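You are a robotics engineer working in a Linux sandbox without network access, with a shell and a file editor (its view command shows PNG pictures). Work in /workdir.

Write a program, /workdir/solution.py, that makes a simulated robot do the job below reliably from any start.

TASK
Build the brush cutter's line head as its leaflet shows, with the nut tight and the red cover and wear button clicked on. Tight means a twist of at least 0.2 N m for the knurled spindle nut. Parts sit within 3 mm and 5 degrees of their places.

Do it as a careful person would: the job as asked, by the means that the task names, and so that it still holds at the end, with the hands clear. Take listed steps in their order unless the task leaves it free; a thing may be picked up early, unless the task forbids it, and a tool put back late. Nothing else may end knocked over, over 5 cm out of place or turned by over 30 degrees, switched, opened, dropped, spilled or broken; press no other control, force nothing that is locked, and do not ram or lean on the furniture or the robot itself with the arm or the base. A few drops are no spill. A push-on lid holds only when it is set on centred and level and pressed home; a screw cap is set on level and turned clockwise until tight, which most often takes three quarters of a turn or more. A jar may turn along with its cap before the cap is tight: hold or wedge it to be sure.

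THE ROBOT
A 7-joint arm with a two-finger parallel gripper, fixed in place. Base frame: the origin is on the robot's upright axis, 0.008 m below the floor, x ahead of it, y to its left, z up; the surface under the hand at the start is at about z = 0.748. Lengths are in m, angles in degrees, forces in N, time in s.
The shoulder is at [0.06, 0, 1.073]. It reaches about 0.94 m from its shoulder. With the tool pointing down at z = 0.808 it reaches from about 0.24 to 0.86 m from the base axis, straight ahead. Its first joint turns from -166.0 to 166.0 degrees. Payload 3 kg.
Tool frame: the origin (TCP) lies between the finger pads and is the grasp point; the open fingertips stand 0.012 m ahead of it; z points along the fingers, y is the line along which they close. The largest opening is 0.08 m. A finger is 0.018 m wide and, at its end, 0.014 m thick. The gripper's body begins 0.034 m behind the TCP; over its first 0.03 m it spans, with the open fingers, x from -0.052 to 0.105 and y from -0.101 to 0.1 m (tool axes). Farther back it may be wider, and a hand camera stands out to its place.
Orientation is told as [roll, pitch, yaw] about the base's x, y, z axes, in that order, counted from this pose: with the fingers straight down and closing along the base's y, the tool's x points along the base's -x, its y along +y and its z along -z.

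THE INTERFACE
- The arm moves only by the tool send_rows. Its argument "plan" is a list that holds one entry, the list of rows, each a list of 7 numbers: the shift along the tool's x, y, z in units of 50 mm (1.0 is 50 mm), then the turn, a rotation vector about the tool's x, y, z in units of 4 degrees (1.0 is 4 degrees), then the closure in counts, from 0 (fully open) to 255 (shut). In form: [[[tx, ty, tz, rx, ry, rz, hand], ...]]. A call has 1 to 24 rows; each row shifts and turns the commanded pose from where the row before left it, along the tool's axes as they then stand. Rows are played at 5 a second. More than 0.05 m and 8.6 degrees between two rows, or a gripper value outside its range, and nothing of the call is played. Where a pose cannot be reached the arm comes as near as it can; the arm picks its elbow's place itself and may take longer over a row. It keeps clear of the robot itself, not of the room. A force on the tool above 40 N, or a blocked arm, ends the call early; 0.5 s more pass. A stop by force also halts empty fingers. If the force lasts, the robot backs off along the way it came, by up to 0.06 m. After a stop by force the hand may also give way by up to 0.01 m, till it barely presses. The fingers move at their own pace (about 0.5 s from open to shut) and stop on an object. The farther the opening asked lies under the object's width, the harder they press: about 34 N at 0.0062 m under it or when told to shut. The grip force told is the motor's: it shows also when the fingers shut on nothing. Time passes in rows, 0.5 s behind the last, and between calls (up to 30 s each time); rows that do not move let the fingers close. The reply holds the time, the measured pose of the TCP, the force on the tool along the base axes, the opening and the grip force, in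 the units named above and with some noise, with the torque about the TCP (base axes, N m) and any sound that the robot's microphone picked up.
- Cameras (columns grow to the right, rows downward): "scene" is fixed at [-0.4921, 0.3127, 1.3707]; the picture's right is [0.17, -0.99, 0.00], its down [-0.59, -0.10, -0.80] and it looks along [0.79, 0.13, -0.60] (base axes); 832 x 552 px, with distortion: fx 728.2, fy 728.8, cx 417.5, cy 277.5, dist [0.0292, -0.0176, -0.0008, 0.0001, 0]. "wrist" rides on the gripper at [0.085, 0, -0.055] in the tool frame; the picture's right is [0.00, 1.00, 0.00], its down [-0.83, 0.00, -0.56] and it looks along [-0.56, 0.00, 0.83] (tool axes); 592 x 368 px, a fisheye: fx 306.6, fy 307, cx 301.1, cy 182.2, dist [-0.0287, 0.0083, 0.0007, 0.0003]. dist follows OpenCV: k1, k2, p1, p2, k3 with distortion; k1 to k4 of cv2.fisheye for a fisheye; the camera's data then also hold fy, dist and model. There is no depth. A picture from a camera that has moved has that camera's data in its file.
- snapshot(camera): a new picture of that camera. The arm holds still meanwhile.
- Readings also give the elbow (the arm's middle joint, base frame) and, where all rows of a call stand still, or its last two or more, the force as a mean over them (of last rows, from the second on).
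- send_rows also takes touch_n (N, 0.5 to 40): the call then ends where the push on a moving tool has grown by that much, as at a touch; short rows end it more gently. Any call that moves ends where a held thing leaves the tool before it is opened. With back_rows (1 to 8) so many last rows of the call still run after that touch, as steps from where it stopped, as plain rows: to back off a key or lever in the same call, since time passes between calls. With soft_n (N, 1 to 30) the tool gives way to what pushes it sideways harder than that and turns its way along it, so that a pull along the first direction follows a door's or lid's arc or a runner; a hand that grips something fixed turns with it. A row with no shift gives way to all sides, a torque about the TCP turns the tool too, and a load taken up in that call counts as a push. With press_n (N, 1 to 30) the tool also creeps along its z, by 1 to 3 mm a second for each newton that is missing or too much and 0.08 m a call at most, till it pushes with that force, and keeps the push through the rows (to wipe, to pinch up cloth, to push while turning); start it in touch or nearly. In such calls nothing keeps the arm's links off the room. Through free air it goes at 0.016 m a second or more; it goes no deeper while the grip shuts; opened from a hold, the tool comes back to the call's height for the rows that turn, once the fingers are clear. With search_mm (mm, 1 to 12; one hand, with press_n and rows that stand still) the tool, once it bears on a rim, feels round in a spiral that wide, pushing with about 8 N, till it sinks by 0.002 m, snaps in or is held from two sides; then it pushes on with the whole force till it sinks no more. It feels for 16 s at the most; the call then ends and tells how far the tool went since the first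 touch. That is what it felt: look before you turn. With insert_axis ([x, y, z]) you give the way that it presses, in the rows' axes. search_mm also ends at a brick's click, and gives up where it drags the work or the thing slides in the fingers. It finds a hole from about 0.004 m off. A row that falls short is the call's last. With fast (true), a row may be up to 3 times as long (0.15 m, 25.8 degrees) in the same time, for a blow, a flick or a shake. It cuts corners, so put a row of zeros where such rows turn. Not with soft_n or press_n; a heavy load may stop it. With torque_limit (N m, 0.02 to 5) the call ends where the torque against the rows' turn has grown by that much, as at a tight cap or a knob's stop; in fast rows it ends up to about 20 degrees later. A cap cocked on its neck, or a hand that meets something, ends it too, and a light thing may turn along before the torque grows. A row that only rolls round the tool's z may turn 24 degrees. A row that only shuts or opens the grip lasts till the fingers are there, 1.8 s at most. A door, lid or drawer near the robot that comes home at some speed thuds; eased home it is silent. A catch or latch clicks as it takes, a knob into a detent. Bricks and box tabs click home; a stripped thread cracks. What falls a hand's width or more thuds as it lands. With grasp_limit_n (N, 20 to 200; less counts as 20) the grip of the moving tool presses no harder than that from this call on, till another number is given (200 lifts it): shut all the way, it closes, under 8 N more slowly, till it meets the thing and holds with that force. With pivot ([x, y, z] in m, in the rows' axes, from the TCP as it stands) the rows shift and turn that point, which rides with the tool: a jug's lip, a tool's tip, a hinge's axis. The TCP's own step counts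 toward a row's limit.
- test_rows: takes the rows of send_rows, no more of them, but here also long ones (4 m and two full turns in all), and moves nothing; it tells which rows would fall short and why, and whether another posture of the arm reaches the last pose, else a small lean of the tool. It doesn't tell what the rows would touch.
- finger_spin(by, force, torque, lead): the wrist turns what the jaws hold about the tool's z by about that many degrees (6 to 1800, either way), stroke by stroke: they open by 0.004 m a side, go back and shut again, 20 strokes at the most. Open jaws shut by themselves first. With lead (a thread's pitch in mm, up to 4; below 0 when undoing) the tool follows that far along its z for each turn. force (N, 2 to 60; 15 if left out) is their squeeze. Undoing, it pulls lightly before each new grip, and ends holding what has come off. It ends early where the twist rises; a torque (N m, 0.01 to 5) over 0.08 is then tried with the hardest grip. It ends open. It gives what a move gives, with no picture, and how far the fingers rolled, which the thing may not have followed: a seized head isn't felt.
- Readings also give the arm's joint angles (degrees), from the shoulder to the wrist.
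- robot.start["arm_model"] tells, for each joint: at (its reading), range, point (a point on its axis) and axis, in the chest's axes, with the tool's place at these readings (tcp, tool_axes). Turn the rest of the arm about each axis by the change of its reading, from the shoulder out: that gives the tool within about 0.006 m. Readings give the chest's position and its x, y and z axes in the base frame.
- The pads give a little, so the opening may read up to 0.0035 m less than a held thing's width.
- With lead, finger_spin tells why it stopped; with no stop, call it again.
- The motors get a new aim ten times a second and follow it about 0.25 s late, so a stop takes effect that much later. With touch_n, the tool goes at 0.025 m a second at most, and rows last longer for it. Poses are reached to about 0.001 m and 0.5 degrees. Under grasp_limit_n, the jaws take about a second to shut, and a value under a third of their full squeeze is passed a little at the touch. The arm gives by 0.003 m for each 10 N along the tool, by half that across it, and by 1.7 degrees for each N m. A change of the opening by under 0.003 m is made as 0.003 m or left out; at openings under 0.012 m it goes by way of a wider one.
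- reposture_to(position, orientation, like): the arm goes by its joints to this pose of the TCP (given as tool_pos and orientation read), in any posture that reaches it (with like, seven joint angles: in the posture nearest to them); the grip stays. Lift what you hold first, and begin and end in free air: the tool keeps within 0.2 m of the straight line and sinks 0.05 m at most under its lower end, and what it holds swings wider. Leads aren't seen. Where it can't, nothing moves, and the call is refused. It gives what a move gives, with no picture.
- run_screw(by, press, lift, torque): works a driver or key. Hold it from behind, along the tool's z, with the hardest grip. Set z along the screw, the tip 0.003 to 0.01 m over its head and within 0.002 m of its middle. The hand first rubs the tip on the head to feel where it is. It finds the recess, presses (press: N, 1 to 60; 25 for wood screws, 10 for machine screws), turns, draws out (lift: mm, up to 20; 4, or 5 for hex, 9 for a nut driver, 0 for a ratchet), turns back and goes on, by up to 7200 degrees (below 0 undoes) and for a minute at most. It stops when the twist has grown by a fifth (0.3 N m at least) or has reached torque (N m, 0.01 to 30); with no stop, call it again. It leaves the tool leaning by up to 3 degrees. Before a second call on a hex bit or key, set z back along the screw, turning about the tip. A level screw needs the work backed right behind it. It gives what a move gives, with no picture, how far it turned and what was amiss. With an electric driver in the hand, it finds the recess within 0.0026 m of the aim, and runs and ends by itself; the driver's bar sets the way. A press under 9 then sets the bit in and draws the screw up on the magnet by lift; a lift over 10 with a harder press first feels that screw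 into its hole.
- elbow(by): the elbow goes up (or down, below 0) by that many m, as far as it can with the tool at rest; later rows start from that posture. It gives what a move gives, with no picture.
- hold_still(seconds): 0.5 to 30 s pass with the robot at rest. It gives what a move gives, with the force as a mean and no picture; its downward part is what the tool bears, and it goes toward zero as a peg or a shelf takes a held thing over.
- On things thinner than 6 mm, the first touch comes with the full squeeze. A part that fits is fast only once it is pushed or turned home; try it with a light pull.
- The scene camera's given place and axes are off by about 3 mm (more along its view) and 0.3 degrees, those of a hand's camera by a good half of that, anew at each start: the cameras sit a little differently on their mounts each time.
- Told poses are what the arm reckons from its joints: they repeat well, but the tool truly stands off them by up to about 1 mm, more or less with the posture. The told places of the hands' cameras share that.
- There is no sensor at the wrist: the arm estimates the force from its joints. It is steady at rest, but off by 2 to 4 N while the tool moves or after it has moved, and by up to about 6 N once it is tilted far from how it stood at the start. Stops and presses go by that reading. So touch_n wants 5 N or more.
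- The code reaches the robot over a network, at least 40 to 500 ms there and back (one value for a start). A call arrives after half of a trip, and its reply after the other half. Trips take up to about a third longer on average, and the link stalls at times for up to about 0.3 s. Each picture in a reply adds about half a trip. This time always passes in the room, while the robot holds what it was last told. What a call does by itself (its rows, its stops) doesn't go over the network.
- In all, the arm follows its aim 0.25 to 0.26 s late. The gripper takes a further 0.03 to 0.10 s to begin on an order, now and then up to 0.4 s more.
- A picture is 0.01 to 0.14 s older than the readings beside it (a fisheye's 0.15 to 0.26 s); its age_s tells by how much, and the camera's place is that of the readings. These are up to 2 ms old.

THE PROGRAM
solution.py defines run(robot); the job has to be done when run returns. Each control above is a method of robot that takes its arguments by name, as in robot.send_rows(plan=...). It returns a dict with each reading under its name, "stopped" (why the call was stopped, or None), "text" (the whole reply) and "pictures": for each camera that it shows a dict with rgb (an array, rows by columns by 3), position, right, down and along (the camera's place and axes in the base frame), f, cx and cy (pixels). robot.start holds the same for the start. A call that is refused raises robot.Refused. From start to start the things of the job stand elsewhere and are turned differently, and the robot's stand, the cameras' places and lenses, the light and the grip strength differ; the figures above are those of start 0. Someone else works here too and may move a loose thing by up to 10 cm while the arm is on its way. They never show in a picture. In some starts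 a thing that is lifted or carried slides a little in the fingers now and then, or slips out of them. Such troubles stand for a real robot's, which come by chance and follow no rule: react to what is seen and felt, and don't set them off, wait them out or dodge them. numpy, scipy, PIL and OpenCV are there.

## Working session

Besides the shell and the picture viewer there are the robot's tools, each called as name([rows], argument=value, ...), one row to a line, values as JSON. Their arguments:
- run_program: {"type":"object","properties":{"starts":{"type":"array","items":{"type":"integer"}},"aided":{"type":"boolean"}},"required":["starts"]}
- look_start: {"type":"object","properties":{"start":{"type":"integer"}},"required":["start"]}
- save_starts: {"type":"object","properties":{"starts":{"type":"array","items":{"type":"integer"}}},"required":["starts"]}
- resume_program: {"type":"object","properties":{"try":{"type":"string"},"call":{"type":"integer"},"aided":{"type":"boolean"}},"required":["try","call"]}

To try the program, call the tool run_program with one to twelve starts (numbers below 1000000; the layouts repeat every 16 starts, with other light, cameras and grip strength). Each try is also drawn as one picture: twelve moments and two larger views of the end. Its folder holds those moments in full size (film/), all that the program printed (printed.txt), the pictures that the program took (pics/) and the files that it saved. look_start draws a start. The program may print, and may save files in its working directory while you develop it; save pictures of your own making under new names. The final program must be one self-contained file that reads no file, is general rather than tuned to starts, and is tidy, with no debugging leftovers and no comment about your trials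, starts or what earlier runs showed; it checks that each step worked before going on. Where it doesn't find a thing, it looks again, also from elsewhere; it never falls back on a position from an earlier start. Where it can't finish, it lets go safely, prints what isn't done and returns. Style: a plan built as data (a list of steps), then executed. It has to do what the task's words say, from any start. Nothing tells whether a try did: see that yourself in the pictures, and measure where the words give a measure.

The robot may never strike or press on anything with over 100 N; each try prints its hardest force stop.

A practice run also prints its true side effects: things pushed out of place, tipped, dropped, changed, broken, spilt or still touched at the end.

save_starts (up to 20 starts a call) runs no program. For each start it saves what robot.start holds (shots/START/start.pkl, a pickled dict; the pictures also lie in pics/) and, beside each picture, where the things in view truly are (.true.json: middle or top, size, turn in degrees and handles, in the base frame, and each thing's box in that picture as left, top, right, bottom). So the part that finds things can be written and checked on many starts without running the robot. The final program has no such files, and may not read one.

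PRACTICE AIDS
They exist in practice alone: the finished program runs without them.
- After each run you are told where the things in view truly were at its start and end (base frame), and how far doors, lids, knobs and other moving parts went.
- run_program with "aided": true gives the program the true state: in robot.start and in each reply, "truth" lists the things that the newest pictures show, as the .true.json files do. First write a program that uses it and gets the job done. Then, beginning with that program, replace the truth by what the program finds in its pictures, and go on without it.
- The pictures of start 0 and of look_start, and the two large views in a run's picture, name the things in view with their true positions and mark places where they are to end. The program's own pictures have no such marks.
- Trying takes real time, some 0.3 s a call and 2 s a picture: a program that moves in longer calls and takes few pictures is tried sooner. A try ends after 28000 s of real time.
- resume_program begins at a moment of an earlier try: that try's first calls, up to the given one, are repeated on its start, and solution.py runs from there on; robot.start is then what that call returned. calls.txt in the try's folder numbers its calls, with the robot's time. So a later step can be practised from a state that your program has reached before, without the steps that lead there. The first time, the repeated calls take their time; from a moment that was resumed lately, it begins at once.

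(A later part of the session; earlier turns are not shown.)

```bash
cd /workdir && cat src/40_arm.py src/50_room.py src/60_job.py
```

```text
# ---------------------------------------------------------------- the arm

FINGERS_DOWN = np.diag([-1.0, 1.0, -1.0])
FINGERTIP = 12.0
WIDEST = 80.0
CAMERA_AT = np.array([85.0, 0.0, -55.0])
CAMERA_ALONG = np.array([-0.56, 0.0, 0.828])
GIVE_PER_NEWTON = 0.33


def tool_axes(yaw, lean=0.0):
    """Fingers down with the camera facing along yaw; a lean swings the fingers that way too."""
    return turn(UP * yaw) @ turn((0, -lean, 0)) @ FINGERS_DOWN


def swing_and_yaw(axes):
    """Splits the tool's axes into a yaw and the level rotation vector that then leans it."""
    normal = np.cross(-UP, axes[:, 2])
    swing = normal * np.degrees(np.arctan2(length(normal), -axes[2, 2])) / max(length(normal), 1e-9)
    return swing, Pose(R=turn(-swing) @ axes @ FINGERS_DOWN).yaw


def fingers(gap):
    """The two fingers in the tool's frame."""
    return Shape([prism for side in (-1, 1) for prism in (
        Prism(-8, FINGERTIP + 0.5, hx=10, hy=8, y=side * (gap / 2 + 7.5)),
        Prism(-20, -8, hx=10, hy=10, y=side * (gap / 2 + 13)),
        Prism(-40, -20, hx=12, hy=16, y=side * (gap / 2 + 15)))], spacing=20)


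def lattice(xs, ys, zs):
    return np.stack(np.meshgrid(xs, ys, zs), axis=-1).reshape(-1, 3)


HAND_BODY = np.vstack(
    [lattice(xs, np.linspace(-102, 102, 30), z) for xs, z in (((-16, -5, 5, 16), -35), ((-19, 19), (-50, -70, -95)))]
    + [lattice(x, (-16, -8, 0, 8, 16), z) for x, z in (((-30, -41), -46), (-52, (-46, -59, -72, -85)))]
    + [lattice(x, (-13, -4, 4, 13), z) for x, z in ((55, -78), (74, -69), (82, -61), (91, -53), (98, -62), (106, -73))]
    + [lattice((-25, 25), (-104, 104), -140)]
    + [(r * np.cos(a), r * np.sin(a), z) for r, z in ((47, -110), (55, -165), (70, -230)) for a in np.radians(range(0, 360, 15))])


def hand_points(gap):
    """Points on the outside of fingers, gripper, camera and wrist, in the tool's frame."""
    profile = ((0, 12), (5, 12), (10, 12), (14, 12), (15, 4), (16, -5), (18, -12), (21, -18), (24, -24), (27, -30))
    return np.vstack([HAND_BODY] + [lattice((-9, -3, 3, 9), (gap / 2 + y, -gap / 2 - y), z) for y, z in profile])


class Arm:
    """Moves the tool between poses, and keeps track of both the commanded pose (aim) and the measured one."""

    def __init__(self, robot):
        self.robot = robot
        model = robot.start["arm_model"]
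        joints, tcp, last_axis = 1000 * np.array(model["point"]), 1000 * np.array(model["tcp"]), np.array(model["axis"][6])
        self.shoulder = 1000 * np.array(robot.start["chest position"]) + joints[1]
        self.stretch = length(joints[3] - joints[1]) + length(joints[5] - joints[3])
        self.tool_length = float((tcp - joints[5]) @ last_axis)
        self.wrist_offset = length(np.cross(tcp - joints[5], last_axis))
        self.twist_range = (15 - model["range"][6][1], -15 - model["range"][6][0])
        self.clicked = False
        self.read(robot.start)
        self.aim, self.opening = self.pose, WIDEST

    def read(self, reply):
        self.reply = reply
        axes = Rotation.from_euler("xyz", reply["orientation"], degrees=True).as_matrix() @ FINGERS_DOWN
        self.pose = Pose(1000 * np.array(reply["tool_pos"]), axes)
        self.gap = 1000 * reply["finger_gap"]
        self.force = np.array(reply.get("mean force", reply["force"]))
        self.clicked |= any("heard" in line and ("click" in line or "snap" in line) for line in reply["text"].splitlines())

    def outward(self, point):
        return heading(point - self.shoulder)

    def twist(self, pose):
        """The tool's yaw against the outward direction, which the last joint has to make up."""
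        middle = np.mean(self.twist_range)
        return wrap(swing_and_yaw(pose.R)[1] - self.outward(pose.p) - middle) + middle

    def spare_reach(self, pose):
        along = pose.R[:, 2]
        out = pose.p - self.tool_length * along - self.shoulder
        return self.stretch - np.hypot(out @ along, length(np.cross(out, along)) - self.wrist_offset)

    def strain(self, pose):
        """By how many degrees the tool leans outward farther than the wrist bends without the elbow's help."""
        out = (pose.p - self.shoulder)[:2]
        return max(np.degrees(np.arcsin(pose.R[:2, 2] @ out / length(out))) - (length(out) - 270) / 8, 0)

    def reaches(self, pose, strain=0.0):
        return (self.spare_reach(pose) > 4 and self.strain(pose) <= strain
                and self.twist_range[0] <= self.twist(pose) <= self.twist_range[1])

    def between(self, start, end, step):
        """Poses on the straight way from start to end, each within a row of the one before."""
        (swing0, yaw0), (swing1, _) = swing_and_yaw(start.R), swing_and_yaw(end.R)
        yaw_by = self.twist(end) - self.twist(start) + wrap(self.outward(end.p) - self.outward(start.p))
        count = int(np.ceil(max(length(end.p - start.p) / step, np.hypot(yaw_by, length(swing1 - swing0)) / 7.5, 1)))
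        return [Pose(start.p + t * (end.p - start.p), turn(swing0 + t * (swing1 - swing0)) @ tool_axes(yaw0 + t * yaw_by))
                for t in np.arange(1, count + 1) / count]

    def rows(self, poses):
        steps = [a.inverse() @ b for a, b in zip([self.aim, *poses], poses)]
        closure = round(255 * (1 - self.opening / WIDEST))
        return [[*(step.p / 50).tolist(), *(turn_of(step.R) / 4).tolist(), closure] for step in steps]

    def way(self, stations, step):
        return [pose for a, b in zip([self.aim, *stations], stations) for pose in self.between(a, b, step)]

    def can_follow(self, *stations):
        """Asks the robot whether its joints allow the way through these poses."""
        poses = self.way(stations, 60)
        return "fall short" not in self.robot.test_rows(plan=[self.rows(poses[::-1 - len(poses) // 24][::-1])])["text"]

    def play(self, poses, **options):
        """Sends the poses as rows. Returns why the robot stopped early, or None."""
        for first in range(0, len(poses), 24):
            batch = poses[first:first + 24]
            self.read(self.robot.send_rows(plan=[self.rows(batch)], **options))
            self.aim, stopped = batch[-1], self.reply["stopped"]
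            if stopped or "press_n" in options:
                self.recover_aim()
            if stopped and "left the tool" in stopped:
                raise Trouble("it slipped out of the fingers")
            if stopped:
                return stopped
        return None

    def recover_aim(self):
        """Works out the commanded pose after a call that changed it by itself."""
        if "now the measured one" in self.reply["text"]:
            self.aim = self.pose
            return
        near = length((self.aim.p - self.pose.p)[:2]) < 1.2
        level = self.pose.p[2] - GIVE_PER_NEWTON * max(self.force[2] - 2, 0)
        aligned = length(turn_of(self.aim.R.T @ self.pose.R)) < 2
        self.aim = Pose([*(self.aim if near else self.pose).p[:2], level], (self.aim if aligned else self.pose).R)

    def move(self, *stations, step=45.0):
        """Moves through free air by way of the given poses. Returns whether it got there."""
        poses = self.way(stations, step)
        stopped = self.play(poses + poses[-1:])
        miss = np.r_[self.pose.p - self.aim.p, turn_of(self.pose.R @ self.aim.R.T)]
        self.aim = self.aim.nudged(miss * (0.3 if length(miss) < 1.5 else 1))
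        if stopped:
            raise Trouble("the arm met something on its way")
        return length(miss) < 3

    def feel(self, shift, force=6.0, step=1.5):
        """Moves straight until the tool meets something. Returns whether it did."""
        poses = self.between(self.aim, self.aim.shifted(shift), step)
        return bool(self.play(poses[:-24], touch_n=force) or self.play(poses[-24:], touch_n=force))

    def roll(self, angle, step=24.0):
        """Turns the tool about its own axis, clockwise as seen along the fingers."""
        count = int(np.ceil(abs(angle) / step))
        if self.play([self.aim @ Pose(R=turn(UP * angle * k / count)) for k in range(1, count + 1)]):
            raise Trouble("the hand was stopped as it turned")

    def open_to(self, opening):
        self.opening = float(np.clip(opening, 0, WIDEST))
        self.play([self.aim])


# ---------------------------------------------------------------- the bench

def box_distance(points, low, high):
    beyond = np.maximum(np.array(low) - points, points - np.array(high))
    return np.linalg.norm(np.maximum(beyond, 0), axis=-1) + np.minimum(beyond.max(axis=-1), 0)


def ring_distance(points, middle, inner, outer, top):
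    radial = np.linalg.norm(points[:, :2] - middle[:2], axis=1)
    return box_distance(np.c_[radial, points[:, 2]], (inner, 0), (outer, top))


def part_distance(points, shape, pose):
    """Distances to the upright cylinder round a part; the standing housing counts as hollow."""
    outline, middle = pose.apply(shape.rims), shape.middle(pose)
    radius, top = np.linalg.norm((outline - middle)[:, :2], axis=1).max(), outline[:, 2].max()
    if shape is HOUSING and pose.tilt < 5:
        return np.minimum(ring_distance(points, middle, radius - 3, radius, top), ring_distance(points, middle, -radius, radius, pose.p[2]))
    return ring_distance(points, middle, -radius, radius, top)


class Bench:
    """What is known of the things on the bench, and how much room they leave."""

    def __init__(self):
        self.head = None
        self.leaflet = None
        self.fitted = {}
        self.last_seen = {}
        self.forget_loose()

    def forget_loose(self):
        self.loose, self.clutter = {}, KDTree(np.zeros((0, 2)))

    @property
    def level(self):
        return self.head.p[2]

    def inner_places(self):
        """A grid of places in front of the leaflet, well within the area on which the parts are laid out."""
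        return self.head.apply(lattice(range(-240, 241, 20), range(-160, 81, 20), 0))

    def parts(self, without=None):
        return [(part.shape, pose) for part, pose in (self.loose | self.fitted).items() if part is not without]

    def screens(self, without=None):
        """What may hide a part from the camera."""
        return [(GEAR_HEAD, self.head), (LEAFLET, self.leaflet), *self.parts(without)]

    def distances(self, points, without=None):
        """How far each point is from the nearest of leaflet, gear head, parts and other things."""
        on_head = self.head.local(points)
        stand = self.leaflet @ LEAFLET_SLOPE.inverse()
        distances = [np.maximum(box_distance(stand.local(points), (-210, 0, -50), (210, 195, 262)), self.leaflet.local(points)[:, 2]) - 5,
                     box_distance(on_head, (-56, -41, 0), (56, 99, 6)),
                     box_distance(np.abs(on_head - (0, 28.6, 0)), (40, 54, 0), (50, 64, 11)),
                     box_distance(on_head, (-25, 0, 0), (25, 102, 47)),
                     ring_distance(points, self.head.p, -25, 25, self.level + 50),
                     ring_distance(points, self.head.p, -8, 8, self.level + GEAR_HEAD.height),
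                     box_distance(np.c_[np.minimum(self.clutter.query(points[:, :2])[0], 999), on_head[:, 2]], (-3, 0), (3, 40))]
        distances += [part_distance(points, shape, pose) for shape, pose in self.parts(without)]
        return np.min(distances, axis=0)

    def room(self, points, without=None):
        return float(self.distances(points, without).min())

    def note_clutter(self, places):
        """Keeps those of the places that no known thing accounts for, to stay clear of them."""
        self.clutter = KDTree(np.vstack([self.clutter.data, places[self.distances(places + 3 * UP) > 25, :2]]))

    def room_along(self, poses, body, without=None):
        return self.room(np.vstack([pose.apply(body) for pose in poses]), without)


# ---------------------------------------------------------------- getting about and looking

NOMINAL_LEVEL = 745.0
WORK_AREA = ((-430, -330), (480, 360))
SURVEY_POINTS = ((-230, 130), (-230, -110), (0, -130), (220, -130), (220, 60), (0, 80))


class Scout:
    """The arm and its cameras at the bench."""

    def __init__(self, robot):
        self.robot, self.arm, self.bench = robot, Arm(robot), Bench()
        self.mount = np.zeros(6)
        self.load = np.zeros((0, 3))

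    def snapshot(self, screens=()):
        picture = self.robot.snapshot(camera="wrist")["pictures"]["wrist"]
        return View(picture, self.mount, [(fingers(self.arm.gap), self.arm.pose), *screens])

    def travel(self, target, without=None):
        """Goes up, across and down to the target, by the shortest of a few ways that keep clear of everything."""
        arm, bench, start = self.arm, self.bench, self.arm.aim
        body = np.vstack([hand_points(max(arm.gap, arm.opening)), self.load])
        wanted = min(15, bench.room_along([start, target], body, without) - 1)
        backs = [np.zeros(3)] + [-distance * bench.head.R[:, 1] for distance in (80, 160)]
        ways = []
        for rise in (0, 30, 60, 100, 160, 240):
            height = max(start.p[2], target.p[2]) + rise
            over = [pose.shifted(UP * (height - pose.p[2])) for pose in (start, target)]
            for back in backs:
                detour = [pose.shifted(back) for pose in over if bench.head.local(pose.p)[1] > 20 and back.any()]
                stations = [start] + [self.within_reach(pose) for pose in (over[0], *detour, over[1])] + [target]
                legs = [(a, b) for a, b in zip(stations, stations[1:]) if length(a.p - b.p) + length(a.R - b.R) > 1e-3]
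                room = bench.room_along([start] + [p for a, b in legs for p in arm.between(a, b, 12)], body, without)
                ways.append((max(wanted - room, 0), sum(length(a.p - b.p) for a, b in legs), [b for _, b in legs]))
            if min(way[0] for way in ways) == 0:
                break
        lack, _, stations = min(ways, key=lambda way: way[:2])
        if lack > 10:
            raise Trouble("there is no clear way for the hand")
        return arm.move(*stations, target, step=30 if len(self.load) else 45)

    def within_reach(self, pose):
        """The pose, drawn in toward the shoulder as far as it has to be."""
        inward = turn(UP * self.arm.outward(pose.p)) @ (-2, 0, 0)
        for _ in range(150):
            if self.arm.spare_reach(pose) > 4:
                break
            pose = pose.shifted(inward)
        return pose

    def look_at(self, point, distance, yaw=0.0, screens=()):
        """A wrist picture of the point from about that distance, facing as nearly by yaw off outward as there is room for."""
        arm = self.arm
        body, options = hand_points(max(arm.gap, arm.opening)), []
        for farther in (0, 40, 100):
            for lean in (0, 12, 24):
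                for aside in range(-180, 180, 15):
                    axes = tool_axes(arm.outward(point) + yaw + aside, lean)
                    ideal = Pose(point - axes @ (CAMERA_AT + (distance + farther) * CAMERA_ALONG), axes)
                    pose = self.within_reach(ideal)
                    options.append((abs(aside) + 3 * lean + 2 * farther + 2 * length(pose.p - ideal.p), pose))
        for _, pose in sorted(options, key=lambda option: option[0]):
            if arm.reaches(pose) and self.bench.room_along([pose], body) > 15:
                self.travel(pose)
                return self.snapshot(screens)
        raise Trouble("there is no room to take a look")

    def sight_gear_head(self):
        """Finds the gear head and the leaflet roughly, from afar."""
        for view in self.distant_views():
            score, head = find_gear_head(view, NOMINAL_LEVEL)
            if score > 0.35:
                self.bench.head, self.bench.leaflet = head, find_leaflet([view], head)[1]
                return
        raise Trouble("the gear head is not in sight")

    def distant_views(self):
        """The scene camera's pictures, then the wrist camera's from along an arc at the starting height."""
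        yield View(self.robot.start["pictures"]["scene"])
        yield self.snapshot()
        first = self.arm.outward(self.arm.pose.p)
        for yaw in np.clip(first + np.array([0, -35, -70, -35, 0, 35, 70]), -150, 150):
            place = self.arm.shoulder + turn(UP * yaw) @ (420, 0, 0)
            self.arm.move(Pose([*place[:2], self.arm.aim.p[2]], tool_axes(yaw)))
            yield self.snapshot()
            yield View(self.robot.snapshot(camera="scene")["pictures"]["scene"])

    def measure_gear_head(self):
        """Looks at the spindle from four sides and touches its top; this also calibrates the wrist camera."""
        arm, bench = self.arm, self.bench
        view = self.look_at(bench.head.apply((0, 20, 30)), 260)
        guesses = [bench.head.nudged(np.r_[UP * dz, UP * yaw]) for dz in range(-24, 25, 4) for yaw in (-3, 0, 3)]
        head = refine(GEAR_HEAD, sweep(GEAR_HEAD, guesses, [view], grid(45, 2), 1.3)[1], [view], LEVEL)
        if match(GEAR_HEAD, head, [view]) < 0.35:
            raise Trouble("the gear head is not where it seemed to be")
        bench.leaflet, bench.head = bench.leaflet.shifted(head.p - bench.head.p), head
        views = [view] + [self.look_at(head.apply(UP * 60), 145, yaw) for yaw in (180, 90, -90, 0)]
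        head, mount = calibrate(views, head, self.mount, 10, (14, 12, 10, 8, 6, 4, 3, 2, 2))
        outward = arm.outward(head.p)
        arm.opening = 0
        arm.move(Pose(head.apply(UP * (SPINDLE_TOP + FINGERTIP + 14)), tool_axes(outward)))
        if not arm.feel(-24 * UP, step=1):
            raise Trouble("the spindle's top was not felt")
        rise = arm.pose.p[2] - FINGERTIP - SPINDLE_TOP - head.p[2]
        head = head.shifted(rise * UP)
        mount[:3] += rise * UP @ view.told.R
        arm.move(arm.aim.shifted(10 * UP))
        arm.open_to(WIDEST)
        for yaw in (-90, 0, 180, 90):
            arm.move(Pose(head.apply(UP * SPINDLE_TOP), tool_axes(outward + yaw)))
            views.append(self.snapshot())
        head, mount = calibrate(views, head, mount, FIXED, (6, 4, 3, 2, 2, 2))
        if min(match(GEAR_HEAD, head, [view]) for view in views) < 0.3:
            raise Trouble("the views of the gear head do not agree")
        bench.head, self.mount = head, mount

    def chart_bench(self):
        """Looks over the whole work area."""
        bench = self.bench
        views = [self.look_at(bench.head.apply((x, y, 0)), 290, screens=bench.screens()) for x, y in SURVEY_POINTS]
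        return Chart(views, bench.head, *WORK_AREA)

    def chart_around(self, point):
        """Looks over the bench round a point, from three sides."""
        place = np.array([*point[:2], self.bench.level])
        views = [self.look_at(place, 270, yaw, self.bench.screens()) for yaw in (-70, 70, 0)]
        return Chart(views, Pose(place), (-170, -170), (170, 170))

    def survey(self):
        """Finds the parts on the bench, and whatever else stands there."""
        bench = self.bench
        bench.forget_loose()
        chart = self.chart_bench()
        bench.leaflet = find_leaflet([View(view.picture, self.mount, view.screens[:2]) for view in chart.views], bench.head)[1]
        for part in PLAINEST_FIRST:
            if part not in bench.fitted:
                self.identify(part, chart, [STANDING])
        bench.note_clutter(chart.crowded())

    def identify(self, part, chart, lies):
        """Picks the part out on the chart, with a closer look where there is doubt. Returns whether it is there."""
        for score, pose in find_part(part, lies, chart, self.bench.distances)[:4]:
            if score < 0.5 or pose.tilt > 1 or part.shape is EYELET:
                score, pose = self.examine(part, part.shape.middle(pose), lies)
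            if score > part.least_match:
                self.bench.loose[part] = pose
                return True
        return False

    def examine(self, part, point, lies):
        """How the part would best fit what lies at the point, seen closely from two sides."""
        shape, place = part.shape, np.array([*point[:2], self.bench.level])
        views = [self.look_at(point, 130 + shape.radius, yaw, self.bench.screens()) for yaw in (-40, 40)]
        poses = [fit_resting(shape, lie, place, views, 10) for lie in lies]
        return max(((match(shape, pose, views), pose) for pose in poses), key=lambda fit: fit[0])

    def locate(self, part):
        """The part's pose. If that is not known, it is sought round its last known place, then all over the bench."""
        bench, lies = self.bench, [STANDING, *part.tipped]
        if part not in bench.loose and part in bench.last_seen:
            self.identify(part, self.chart_around(bench.last_seen[part]), lies)
        if part not in bench.loose and not self.identify(part, self.chart_bench(), lies):
            raise Trouble("it is nowhere to be seen")
        return bench.loose[part]
```

```bash
cd /workdir && cat src/70_hand.py
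```

```text
# ---------------------------------------------------------------- taking and carrying

HOVER = 55.0
CARRYING_HEIGHT = 44.0
MOST_STRAIN = 12.0
LEANS = (0, -12, 12, -24, 24, -36, 36, -48)
FARTHEST_LEANS = (33, -48)


@dataclass
class Grasp:
    """A tool pose in which the fingers, coming down with that opening, shut on something that wide.

    `askew` is the angle by which the pads miss being parallel to the faces that they meet.
    """
    tool: Pose
    width: float
    lean: float = 0.0
    askew: float = 0.0
    opening: float = WIDEST
    cost: float = np.inf


def grasps(part, pose, lean, rise=0.0):
    """The ways to shut the fingers on the part as it lies, with the tool at that lean and that much higher than usual."""
    shape, a = part.shape, np.radians(abs(lean))
    over_tips = FINGERTIP * np.cos(a) + 9 * np.sin(a) + rise
    if pose.tilt < 30 and shape is HOUSING:
        return [Grasp(pose @ Pose.upright((0, 0, 0), side + by) @ Pose((0, 47.2, part.tips + over_tips), tool_axes(yaw, lean)), part.width, lean)
                for side in (0, 180) for by in range(-45, 46, 15) for yaw in (0, 180)]
    if pose.tilt < 30:
        frame, corners = pose @ Pose(UP * (part.tips + over_tips)), shape is EYELET
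    else:
        point = pose.apply(17.5 * UP)
        point[2] = max(point[2] + 3, shape.lowest(pose) + 1.5 + over_tips)
        frame, corners = Pose.upright(point, heading(pose.R[:, 2])), pose.tilt < 165
    outline, options = frame.local(pose.apply(shape.rims)), []
    for yaw in range(0, 360, 10):
        axes = tool_axes(yaw, lean)
        width = np.ptp(outline @ axes[:, 1]) if corners or pose.tilt >= 30 else part.width
        options.append(Grasp(frame @ Pose(R=axes), width, lean, corners * abs(wrap(yaw, 90))))
    return options


def righted(pose, grasp):
    """The part's axes once the tool that holds it has swung over from its one farthest lean to the other."""
    return turn(grasp.tool.R[:, 1] * (2 * grasp.lean - sum(FARTHEST_LEANS))) @ pose.R


def ranked(options):
    """The options that are possible at all, the cheapest first."""
    return sorted((option for option in options if np.isfinite(option.cost)), key=lambda option: option.cost)


def least_cost(options):
    return options[0].cost if options else np.inf


@dataclass
class Hold:
    """A part in the fingers, with its pose in the tool's frame and the offset at which the camera sees it there."""
    part: Part
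    pose: Pose
    bias: np.ndarray


class Handler(Scout):
    """Picks parts up, keeps track of how they sit in the fingers, and puts them down."""

    def __init__(self, robot):
        super().__init__(robot)
        self.hold = None
        self.failed_grasps = []

    def rated(self, grasp, without=None, plays=(16, 10, 6)):
        """The grasp with its best opening and its cost, which is infinite where the hand cannot come down to it."""
        arm, tool, options = self.arm, grasp.tool, [replace(grasp, cost=np.inf)]
        way = [tool, tool.shifted(20 * UP), self.within_reach(tool.shifted(HOVER * UP))]
        if all(arm.reaches(pose, MOST_STRAIN) for pose in way):
            failures = sum(length(tool.p - other.p) < 15 and length(tool.R - other.R) < 0.6 for other in self.failed_grasps)
            effort = abs(arm.twist(tool)) / 10 + 3 * arm.strain(tool) + abs(grasp.lean) + 2 * grasp.askew + 60 * failures
            for play in plays:
                opening = min(grasp.width + play, WIDEST)
                room = self.bench.room_along(way, hand_points(opening), without)
                cost = effort + 2 * max(0, 15 - room) + 8 * max(0, 5 - room) + 1.2 * (plays[0] - play)
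                options.append(replace(grasp, opening=opening, cost=cost if room > 2 and failures < 2 else np.inf))
                if room > 15 or room < -4:
                    break
        return min(options, key=lambda option: option.cost)

    def seatings(self, part, held, seat):
        """Tool poses, at hovering height over the seat, from which the part held that way can go down on it."""
        tools = [seat.shifted(HOVER * UP) @ Pose.upright((0, 0, 0), yaw) @ held.inverse() for yaw in range(0, 360, 180 if part.shape.keyed else 10)]
        return ranked(self.rated(Grasp(tool, part.width), part, plays=(6,)) for tool in tools)

    def useful_grasps(self, part, pose, seat):
        """Grasps with which a standing part can be fitted, or a tipped one can be turned toward upright."""
        if pose.tilt > 30:
            return ranked(self.rated(grasp, part) for lean in FARTHEST_LEANS for grasp in grasps(part, pose, lean)
                          if not grasp.askew and Pose(R=righted(pose, grasp)).tilt < max(pose.tilt - 60, 25))
        options = ranked(self.rated(grasp, part) for grasp in grasps(part, pose, 0) if abs(grasp.width - part.width) < 1 and pose.tilt < 3)
        for grasp in options if part.shape.keyed else ():
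            grasp.cost += 2 * least_cost(self.seatings(part, grasp.tool.inverse() @ pose, seat))
        return ranked(options)

    def first_in_reach(self, options):
        return next((grasp for grasp in options[:12] if self.arm.can_follow(grasp.tool.shifted(20 * UP), grasp.tool)), None)

    def any_grasp(self, part, pose):
        for rise in (0, 4):
            grasp = self.first_in_reach(ranked(self.rated(grasp, part) for lean in LEANS for grasp in grasps(part, pose, lean, rise)))
            if grasp:
                return grasp
        raise Trouble("the fingers cannot get at it")

    def fetch(self, part, seat):
        """Takes the part as its fitting needs; if it cannot be taken so, it is first moved or stood up."""
        for _ in range(8):
            pose = self.locate(part)
            useful = self.first_in_reach(self.useful_grasps(part, pose, seat))
            if not self.take(part, useful or self.any_grasp(part, pose)):
                continue
            if pose.tilt > 30:
                self.put_down(righted(pose, useful) if useful else settled(part, pose).R, seat)
            elif useful:
                return
            else:
                self.put_down(np.eye(3), seat)
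        raise Trouble("it could not be taken the right way")

    def take(self, part, grasp):
        """Shuts the fingers on the part. Returns False if a last look shows that the grasp has to be planned anew."""
        arm, bench, shape = self.arm, self.bench, part.shape
        planned = bench.loose[part]
        arm.opening = grasp.opening
        self.failed_grasps.append(grasp.tool)
        self.travel(self.within_reach(grasp.tool.shifted(HOVER * UP)))
        self.failed_grasps.pop()
        score, pose = fit_near(shape, planned, [self.snapshot(bench.screens(part))], grid(8, 0.5), ON_BENCH, range(-90, 90, 6))
        bench.loose[part], bench.last_seen[part] = pose, planned.p
        if score < part.least_match:
            del bench.loose[part]
            return False
        if length(pose.p - planned.p) > 4 or length(turn_of(pose.R @ planned.R.T)) > 10:
            return False
        tool = pose @ planned.inverse() @ grasp.tool
        clear = pose.apply(shape.rims)[:, 2].max() + FINGERTIP + 8 - tool.p[2]
        self.failed_grasps.append(tool)
        if arm.move(tool.shifted(clear * UP)):
            arm.feel(-clear * UP, force=8, step=3)
        if length(arm.pose.p - tool.p) > 2.5:
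            raise Trouble("the fingers did not get round it")
        arm.open_to(0)
        if abs(arm.gap - grasp.width) > (2.5 if pose.tilt < 30 and not grasp.askew else 11) or arm.gap < 2:
            raise Trouble("the fingers did not get hold of it")
        self.failed_grasps.clear()
        view = self.snapshot(bench.screens(part))
        held = arm.pose.inverse() @ pose
        if shape is not HOUSING:
            held.p[1] -= shape.middle(held)[1]
        self.hold = Hold(part, held, np.zeros(6))
        self.hold.bias = self.slip_in(view)
        self.load = held.apply(shape.rims[::4])
        del bench.loose[part]
        return True

    def slip_in(self, view):
        """How far the picture shows the held part from where it should be, as a nudge in the tool's axes."""
        tool, held, shape = self.arm.pose, self.hold.pose, self.hold.part.shape
        pose = sweep(shape, [tool @ held], [view], stacked(grid(0.7, 0.35), np.arange(-12, 2, 0.3)), 1.0)[1]
        pose = refine(shape, pose, [view], (0.1, 1, 3, FIXED, 0.3, FIXED), tool.R)
        seen = tool.inverse() @ pose
        match(shape, pose, [view])
        return np.r_[seen.p - held.p, turn_of(seen.R @ held.R.T)] - self.hold.bias

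    def check_hold(self):
        """Looks whether the part has slid in the fingers, and allows for it."""
        slip = self.slip_in(self.snapshot())
        if abs(slip[2]) > 1.2:
            self.hold.pose = self.hold.pose.nudged(slip)

    def clearest_bend(self, start, end, radius):
        """The place by way of which a thing gets from start to end with the least beneath it."""
        bends = np.vstack([self.bench.inner_places(), (start + end) / 2])
        tracks = np.concatenate([np.linspace(start, bends, 25), np.linspace(bends, end, 25)])
        tracks[..., 2] = self.bench.level + 3
        room = self.bench.distances(tracks.reshape(-1, 3)).reshape(tracks.shape[:2]) - radius
        strides = np.linalg.norm(np.diff(tracks, axis=0), axis=2)
        return bends[(strides * (1 + 5 * np.clip(1 - room[1:] / 25, 0, 1.5))).sum(axis=0).argmin()]

    def carry(self, target):
        """Takes the held part to the target: low over the free bench at first, and up only near the gear head."""
        arm, bench, held, shape = self.arm, self.bench, self.hold.pose, self.hold.part.shape
        body = np.vstack([hand_points(arm.gap), self.load])
        first, last = (tool.shifted(UP * (bench.level + CARRYING_HEIGHT - shape.lowest(tool @ held))) for tool in (arm.aim, target))
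        start, end = (shape.middle(tool @ held) for tool in (first, last))
        bend = last.shifted((self.clearest_bend(start, end, shape.radius) - end) * (1, 1, 0))
        wanted = min(4, bench.room_along([first], body) - 1)

        def is_clear(tool):
            off_spindle = length((shape.middle(tool @ held) - bench.head.p)[:2]) - shape.radius
            return arm.reaches(tool, MOST_STRAIN) and bench.room_along([tool], body) > wanted and (off_spindle > 65 or length(end - bench.head.p) > 100)

        if first.p[2] > arm.aim.p[2] and wanted > 0:
            arm.move(self.within_reach(first), step=12)
            if arm.play(list(takewhile(is_clear, arm.way([bend, last], 22)))):
                raise Trouble("the arm met something on its way")
        self.travel(target)

    def free_spots(self, part):
        """Places in easy reach and away from the gear head where there is room to put the part down; the best first."""
        bench, spots = self.bench, self.bench.inner_places()
        spots = spots[np.linalg.norm(spots - bench.head.p, axis=1) > 165]
        room = bench.distances(spots + 3 * UP) - part.shape.radius
        reach = np.linalg.norm((spots - self.arm.shoulder)[:, :2], axis=1)
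        cost = 3 * np.maximum(45 - room, 0) + np.maximum(np.abs(reach - 570) - 110, 0) + np.linalg.norm(spots - self.arm.pose.p, axis=1) / 20
        return [spots[i] for i in np.argsort(cost)[:60] if room[i] > 8]

    def put_down(self, axes, seat=None):
        """Puts the held part on a free spot, tilted as the axes say; with a seat, so that it can be taken usefully."""
        arm, part = self.arm, self.hold.part
        shape, to_tool = part.shape, self.hold.pose.inverse()
        for spot in self.free_spots(part):
            poses = [shape.resting(spot, turn(UP * yaw) @ axes) for yaw in range(0, 360, 20)]
            options = ranked(self.rated(Grasp(pose @ to_tool, arm.gap)) for pose in poses)
            for option in options if seat and (shape is EYELET or axes[2, 2] < 0.8) else ():
                option.cost += least_cost(self.useful_grasps(part, settled(part, option.tool @ self.hold.pose), seat))
            release = self.first_in_reach(ranked(options))
            if release:
                break
        else:
            raise Trouble("there is no room to put it down")
        pose = release.tool @ self.hold.pose
        self.carry(release.tool.shifted(CARRYING_HEIGHT * UP))
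        arm.feel(-(CARRYING_HEIGHT - 14) * UP, force=6, step=4) or arm.feel(-19 * UP, force=5, step=1)
        self.let_go(release.opening, 30)
        self.bench.loose[part] = settled(part, pose)

    def forget_hold(self):
        if self.hold:
            self.bench.last_seen[self.hold.part] = self.hold.part.shape.middle(self.arm.pose @ self.hold.pose)
        self.hold, self.load = None, np.zeros((0, 3))

    def let_go(self, opening, rise):
        self.forget_hold()
        self.arm.open_to(opening)
        self.arm.move(self.within_reach(self.arm.aim.shifted(rise * UP)), step=15)


def settled(part, pose):
    """How a part comes to rest when it is let go in that pose."""
    shape, axes = part.shape, pose.R
    tilt = min((Pose(R=turn(lie)).tilt for lie in (STANDING, *part.tipped)), key=lambda tilt: abs(tilt - pose.tilt))
    hinge = np.cross(UP, axes[:, 2])
    return shape.resting(np.array([*shape.middle(pose)[:2], shape.lowest(pose)]), turn(hinge * (tilt - pose.tilt) / max(length(hinge), 1e-9)) @ axes)
```

```bash
cd /workdir && cat src/80_fit.py; cat dev/x7.py; cat mk.sh lg.sh build.sh
```

```text
# ---------------------------------------------------------------- fitting

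THREAD_PITCH = 1.25
STROKE = 240.0
TIGHT = 0.2


@dataclass(frozen=True)
class Fitting:
    """One picture of the leaflet: a part, and the height of its foot over the bench once it is fitted.

    The part first meets the work with its foot at `entry`. In the fingers it may stop up to `slack` over
    its seat; `fasten`, if any, then brings it home. An eyelet's seat lies `aside` of the spindle.
    """
    part: Part
    height: float
    entry: float
    slack: float
    fasten: object = None
    aside: float = 0.0


class Fitter(Handler):
    """Puts the parts on the gear head."""

    def seat_of(self, fitting):
        """The eyelets' seats go with the housing, which has some play on the spindle."""
        bench = self.bench
        base = bench.fitted.get(SPOOL_HOUSING, bench.head) if fitting.aside else bench.head
        return Pose([*base.apply((fitting.aside, 0, 0))[:2], bench.level + fitting.height], base.R)

    def make_room(self, fittings):
        """Moves aside those parts near the gear head that the growing line head would keep the hand from."""
        bench = self.bench
        for count, fitting in enumerate(fittings):
            part, seat = fitting.part, self.seat_of(fitting)
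            for _ in range(4):
                if part in bench.loose and self.would_be_blocked(part, seat, fittings[:count]):
                    if self.take(part, self.any_grasp(part, bench.loose[part])):
                        self.put_down(np.eye(3), seat)

    def would_be_blocked(self, part, seat, earlier):
        bench, pose = self.bench, self.bench.loose[part]
        if length(pose.p - bench.head.p) > 165 or not earlier:
            return False
        fitted = bench.fitted
        bench.fitted = fitted | {fitting.part: self.seat_of(fitting) for fitting in earlier}
        cost = least_cost(self.useful_grasps(part, pose, seat))
        bench.fitted = fitted
        return cost > 45

    def fit(self, fitting):
        """Brings the part to its seat, unless a mishap has left it there; then fastens it and looks whether it sits right."""
        part, seat = fitting.part, self.seat_of(fitting)
        if not self.is_left_on_seat(fitting, seat):
            self.fetch(part, seat)
            self.set_on(fitting, seat)
        elif fitting.fasten:
            grasp = min(grasps(part, self.bench.loose[part], 0), key=lambda grasp: abs(self.arm.twist(grasp.tool)))
            if not self.take(part, replace(grasp, opening=part.width + 8)):
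                raise Trouble("it has moved")
        if fitting.fasten:
            fitting.fasten(self, seat)
        self.let_go(part.width + 7, 45)
        self.check(fitting)

    def is_left_on_seat(self, fitting, seat):
        last_seen = self.bench.last_seen.get(fitting.part)
        pose = last_seen is not None and length((last_seen - seat.p)[:2]) < 25 and self.look_on_seat(fitting)
        return pose and length((pose.p - seat.p)[:2]) < 2.5 and pose.p[2] - seat.p[2] < (fitting.slack if fitting.fasten else 2.5)

    def height_over(self, seat):
        return (self.arm.pose @ self.hold.pose).p[2] - seat.p[2]

    def over_seat(self, seat, height):
        options = self.seatings(self.hold.part, self.hold.pose, seat)
        if not options:
            raise Trouble("it sits in the fingers so that it cannot be fitted")
        return options[0].tool.shifted((height - HOVER) * UP)

    def set_on(self, fitting, seat):
        """Lowers the held part on its seat. While it lands on a rim, it is dabbed on at the likeliest place that is left."""
        arm, lead = self.arm, fitting.entry - fitting.height
        self.carry(self.over_seat(seat, lead + 14))
        self.check_hold()
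        seated, places = self.over_seat(seat, 0), grid(3, 0.15)
        chances, height = (2 + (places ** 2).sum(axis=1)) ** -3.0, lead + 2.5
        arm.clicked = False
        for _ in range(45):
            place = places[chances.argmax()]
            arm.move(seated.shifted(place + (height + 1.5) * UP))
            arm.feel(-(height + 5.5) * UP)
            height = self.height_over(seat)
            if height < fitting.slack:
                return
            for tried, certainty in (((arm.pose @ self.hold.pose).p - seat.p, 0.9), (place, 0.5)):
                chances *= 1 - certainty * np.exp(-((places - tried)[:, :2] ** 2).sum(axis=1) / 0.25)
        raise Trouble("it does not go down on its seat")

    def screw_down(self, seat):
        """Runs the nut down the stud, stroke by stroke, until the wrist feels that it is tight."""
        arm, to_go = self.arm, max(self.height_over(seat), 0)
        strokes = int(np.ceil(to_go / THREAD_PITCH * 360 / STROKE))
        level, lowest = arm.pose.p[2] - 0.8, arm.pose.p[2] - to_go
        axis = (arm.pose @ self.hold.pose).p[:2]
        self.forget_hold()
        for stroke in range(strokes + 6):
            arm.open_to(SPINDLE_NUT.width + 7)
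            arm.roll(arm.twist(arm.aim) - STROKE / 2 - 20)
            arm.move(Pose([*axis, max(level, lowest)], tool_axes(arm.outward(seat.p) + STROKE / 2 + 20)))
            if stroke >= strokes and self.greatest_twist() > TIGHT:
                return
            arm.open_to(0)
            arm.roll(arm.twist(arm.aim) + STROKE / 2 - 20)
            level -= THREAD_PITCH * STROKE / 360
        raise Trouble("it does not get tight")

    def greatest_twist(self):
        """Turns slowly, first with open fingers and then gripping. Returns the most twist that gripping added, in N m."""
        arm, twists = self.arm, []
        for count in range(34):
            if count == 12:
                arm.open_to(0)
            arm.roll(2)
            twists.append(arm.reply["ft_torque"][2])
        return np.convolve(twists[12:], np.ones(4) / 4, "valid").max() - np.mean(twists[2:12])

    def press_home(self, seat):
        """Presses straight down until the part has clicked."""
        arm = self.arm
        for _ in range(3):
            arm.play([arm.aim] * 15, press_n=30)
            arm.move(arm.pose)
            if arm.clicked:
                return
        raise Trouble("it does not click")

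    def push_home(self, seat):
        """Lets go of the button and presses it in with the shut fingers."""
        arm = self.arm
        self.let_go(WEAR_BUTTON.width + 8, 22)
        arm.open_to(0)
        arm.feel(-20 * UP)
        self.press_home(seat)
        arm.move(arm.aim.shifted(10 * UP))

    def look_on_seat(self, fitting):
        """Looks from two sides for the part on or over its seat. Returns its pose, or None."""
        bench, part, seat = self.bench, fitting.part, self.seat_of(fitting)
        self.arm.opening = WIDEST
        views = [self.look_at(part.shape.middle(seat), 150, yaw, bench.screens(part)) for yaw in (45, -45)]
        shifts = stacked(grid(3, 0.5), np.arange(-2, fitting.entry - fitting.height + 2))
        score, pose = fit_near(part.shape, seat, views, shifts, LEVEL, range(-12, 13, 2))
        bench.fitted.pop(part, None)
        bench.loose.pop(part, None)
        if score > part.least_match:
            bench.loose[part] = pose
        return bench.loose.get(part)

    def check(self, fitting):
        """Makes sure that the part is seen to sit on its seat."""
        seat, pose = self.seat_of(fitting), self.look_on_seat(fitting)
        if not pose:
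            raise Trouble("it is not to be seen on its seat")
        rims = fitting.part.shape.rims
        if np.linalg.norm(pose.apply(rims) - seat.apply(rims), axis=1).mean() > 2.9:
            raise Trouble("it does not sit right")
        self.bench.fitted[fitting.part] = self.bench.loose.pop(fitting.part)

    def free_hand(self):
        """Puts down what the fingers still hold, and lifts them clear."""
        arm, hold = self.arm, self.hold
        if hold and arm.opening == 0 and arm.gap > 2:
            try:
                arm.move(self.within_reach(arm.aim.shifted(45 * UP)), step=10)
                self.put_down(settled(hold.part, arm.pose @ hold.pose).R)
                return
            except Trouble as trouble:
                print(f"Putting down the {hold.part.name}: {trouble}.")
        self.let_go(arm.gap + 6, 45)


# ---------------------------------------------------------------- the plan

@dataclass(frozen=True)
class Step:
    words: str
    action: object
    arguments: tuple = ()
    tries: int = 2


LEAFLET_ORDER = [
    Fitting(GRASS_CUP, height=50, entry=81, slack=1.7),
    Fitting(DRIVE_PLATE, height=53, entry=81, slack=10),
    Fitting(SPOOL_HOUSING, height=64.5, entry=81, slack=2.5),
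    Fitting(SPINDLE_NUT, height=69, entry=101, slack=9.8, fasten=Fitter.screw_down),
    Fitting(FIRST_EYELET, height=80.5, entry=101, slack=5, aside=-44.25),
    Fitting(SECOND_EYELET, height=80.5, entry=101, slack=5, aside=44.25),
    Fitting(BUMP_SPRING, height=84, entry=101, slack=2.5),
    Fitting(LINE_SPOOL, height=69, entry=107, slack=3),
    Fitting(BUMP_KNOB, height=97, entry=107, slack=3),
    Fitting(SPOOL_COVER, height=95, entry=125, slack=4.5, fasten=Fitter.press_home),
    Fitting(WEAR_BUTTON, height=119, entry=125, slack=4.5, fasten=Fitter.push_home),
]


def build_plan():
    fits = [Step(f"fit the {fitting.part.name}", Fitter.fit, (fitting,), tries=7) for fitting in LEAFLET_ORDER]
    return [
        Step("find the gear head", Fitter.sight_gear_head),
        Step("measure the gear head", Fitter.measure_gear_head),
        Step("find the parts", Fitter.survey),
        *fits[:2],
        Step("make room round the gear head", Fitter.make_room, (LEAFLET_ORDER[2:],), tries=4),
        *fits[2:4],
        Step("check the housing under the tight nut", Fitter.check, (LEAFLET_ORDER[2],)),
        *fits[4:],
    ]


def carry_out(fitter, step):
    """Does the step, starting it over after a mishap. Returns whether it is done."""
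    for attempt in range(step.tries):
        try:
            if attempt:
                fitter.free_hand()
            if attempt and attempt % 2 == 0:
                fitter.survey()
            step.action(fitter, *step.arguments)
            return True
        except (Trouble, fitter.robot.Refused) as trouble:
            print(f"Trying to {step.words}: {trouble}.")
    return False


def run(robot):
    fitter, plan = Fitter(robot), build_plan()
    while plan and carry_out(fitter, plan[0]):
        plan.pop(0)
    carry_out(fitter, Step("take the hand clear", Fitter.free_hand))
    print(f"Not done: {', '.join(step.words for step in plan)}." if plan else "The line head is built.")
TN = dict(CUP='grass cup', PLATE='drive plate', HOUSING='spool housing', EYELET='line eyelet', SPRING='bump spring', SPOOL='wound line spool', KNOB='bump knob', NUT='knurled spindle nut', COVER='spool cover', BUTTON='wear button')
def true_of(w, part, near):
    T = [t for t in (getattr(w.robot, 'truth', None) or []) if t['name'] == TN[shape_name(part.shape)]]
    return min(T, key=lambda t: length(np.array(t['centre']) * 1000 - near), default=None)
def hook(cls, name, after=None, before=None):
    f = getattr(cls, name)
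    def g(s, *a, **k):
        if before: before(s, *a, **k)
        r = f(s, *a, **k)
        if after: after(s, r, *a, **k)
        return r
    setattr(cls, name, g)
def _slip(s, r, view):
    h = s.hold; m = h.part.shape.middle(s.arm.pose @ h.pose); t = true_of(s, h.part, m)
    note('  slip' if h.bias.any() else '  bias', view.picture['k'], '%.2f' % FITS[-1]['score'], r, 'true', t and ((np.array(t['centre']) * 1000 - m) @ s.arm.pose.R).round(1), t and t['tilt'])
hook(Handler, 'slip_in', _slip)
hook(Handler, 'take', before=lambda s, p, g: note('TAKE', p.name, s.bench.head.local(s.bench.loose[p].p).round(), 'tilt %.0f lean %.0f twist %.0f w %.0f cost %.0f' % (s.bench.loose[p].tilt, g.lean, s.arm.twist(g.tool), g.width, g.cost)))
hook(Scout, 'examine', lambda s, r, p, pt, l: note('EXAMINE', p.name, s.robot.k, s.bench.head.local(pt).round(), '%.2f tilt %.0f' % (r[0], r[1].tilt)))
def _loc(s, p):
    if p not in s.bench.loose: note('SEARCH', p.name)
hook(Scout, 'locate', before=_loc)
def _seat(s, r, f):
    seat = s.seat_of(f); F = FITS[-1]; pose = Pose(F['p'], F['R']); t = true_of(s, f.part, f.part.shape.middle(seat))
    note('INSPECT', f.part.name, '%.2f' % F['score'], seat.local(pose.p), round(wrap(pose.yaw - seat.yaw), 1), 'true', t and (seat.local(np.array(t['centre']) * 1000 - UP * f.part.shape.height / 2).round(1), t['tilt']))
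hook(Fitter, 'look_on_seat', _seat)
def _around(s, r, pt):
    for t in s.robot.truth or []:
        if t['name'] in TN.values():
            c = np.array(t['centre']) * 1000
            if all(length(sh.middle(p) - c) > 5 for sh, p in s.bench.parts()): note('  UNKNOWN', t['name'], s.bench.head.local(c).round(), 'tilt', t['tilt'], 'pic', s.robot.k)
hook(Scout, 'chart_around', _around)
def _free(s):
    if s.hold and s.arm.gap < 2: note('DROP', s.hold.part.name, s.bench.head.local((s.arm.pose @ s.hold.pose).p).round())
hook(Fitter, 'free_hand', before=_free)
_print = print
def print(*a, **k):
    _print(*a, **k)
    if 'file' not in k: note('SAY', *a)
hook(Scout, 'measure_gear_head', lambda s, r: note('head', s.bench.head.p, round(s.bench.head.yaw, 1), s.mount))
_last = [None]
def _over(s, r, seat):
    if _last[0] != s.robot.n: note('  over %.1f' % r, seat.local((s.arm.pose @ s.hold.pose).p)[:2])
    _last[0] = s.robot.n
hook(Fitter, 'height_over', _over)
hook(Fitter, 'greatest_twist', lambda s, r: note('  twist %.2f' % r))
_run = run
def run(robot):
    try: _run(Spy(robot))
    except Exception: note(traceback.format_exc()); print('CRASH')
    dump()
cd /workdir; cat src/*.py > dev/lib.py; cat dev/lib.py dev/spy.py "$@" > solution.py; python3 -m py_compile solution.py
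# brief log of a run
sed -n '/^head/,$p' /workdir/runs/$1/log.txt | grep -v -E '^#[0-9]+ [0-9]+s  plan=[0-9]+ (touch_n=[0-9.]+ )?\[.* g [0-9.]+ [0-9]+( stopped in row [0-9]+: touch)?$' | grep -v -E '^#[0-9]+ (pic|test_rows.*every row is in reach)' | cut -c1-420
cd /workdir; cat src/*.py > dev/lib.py
```

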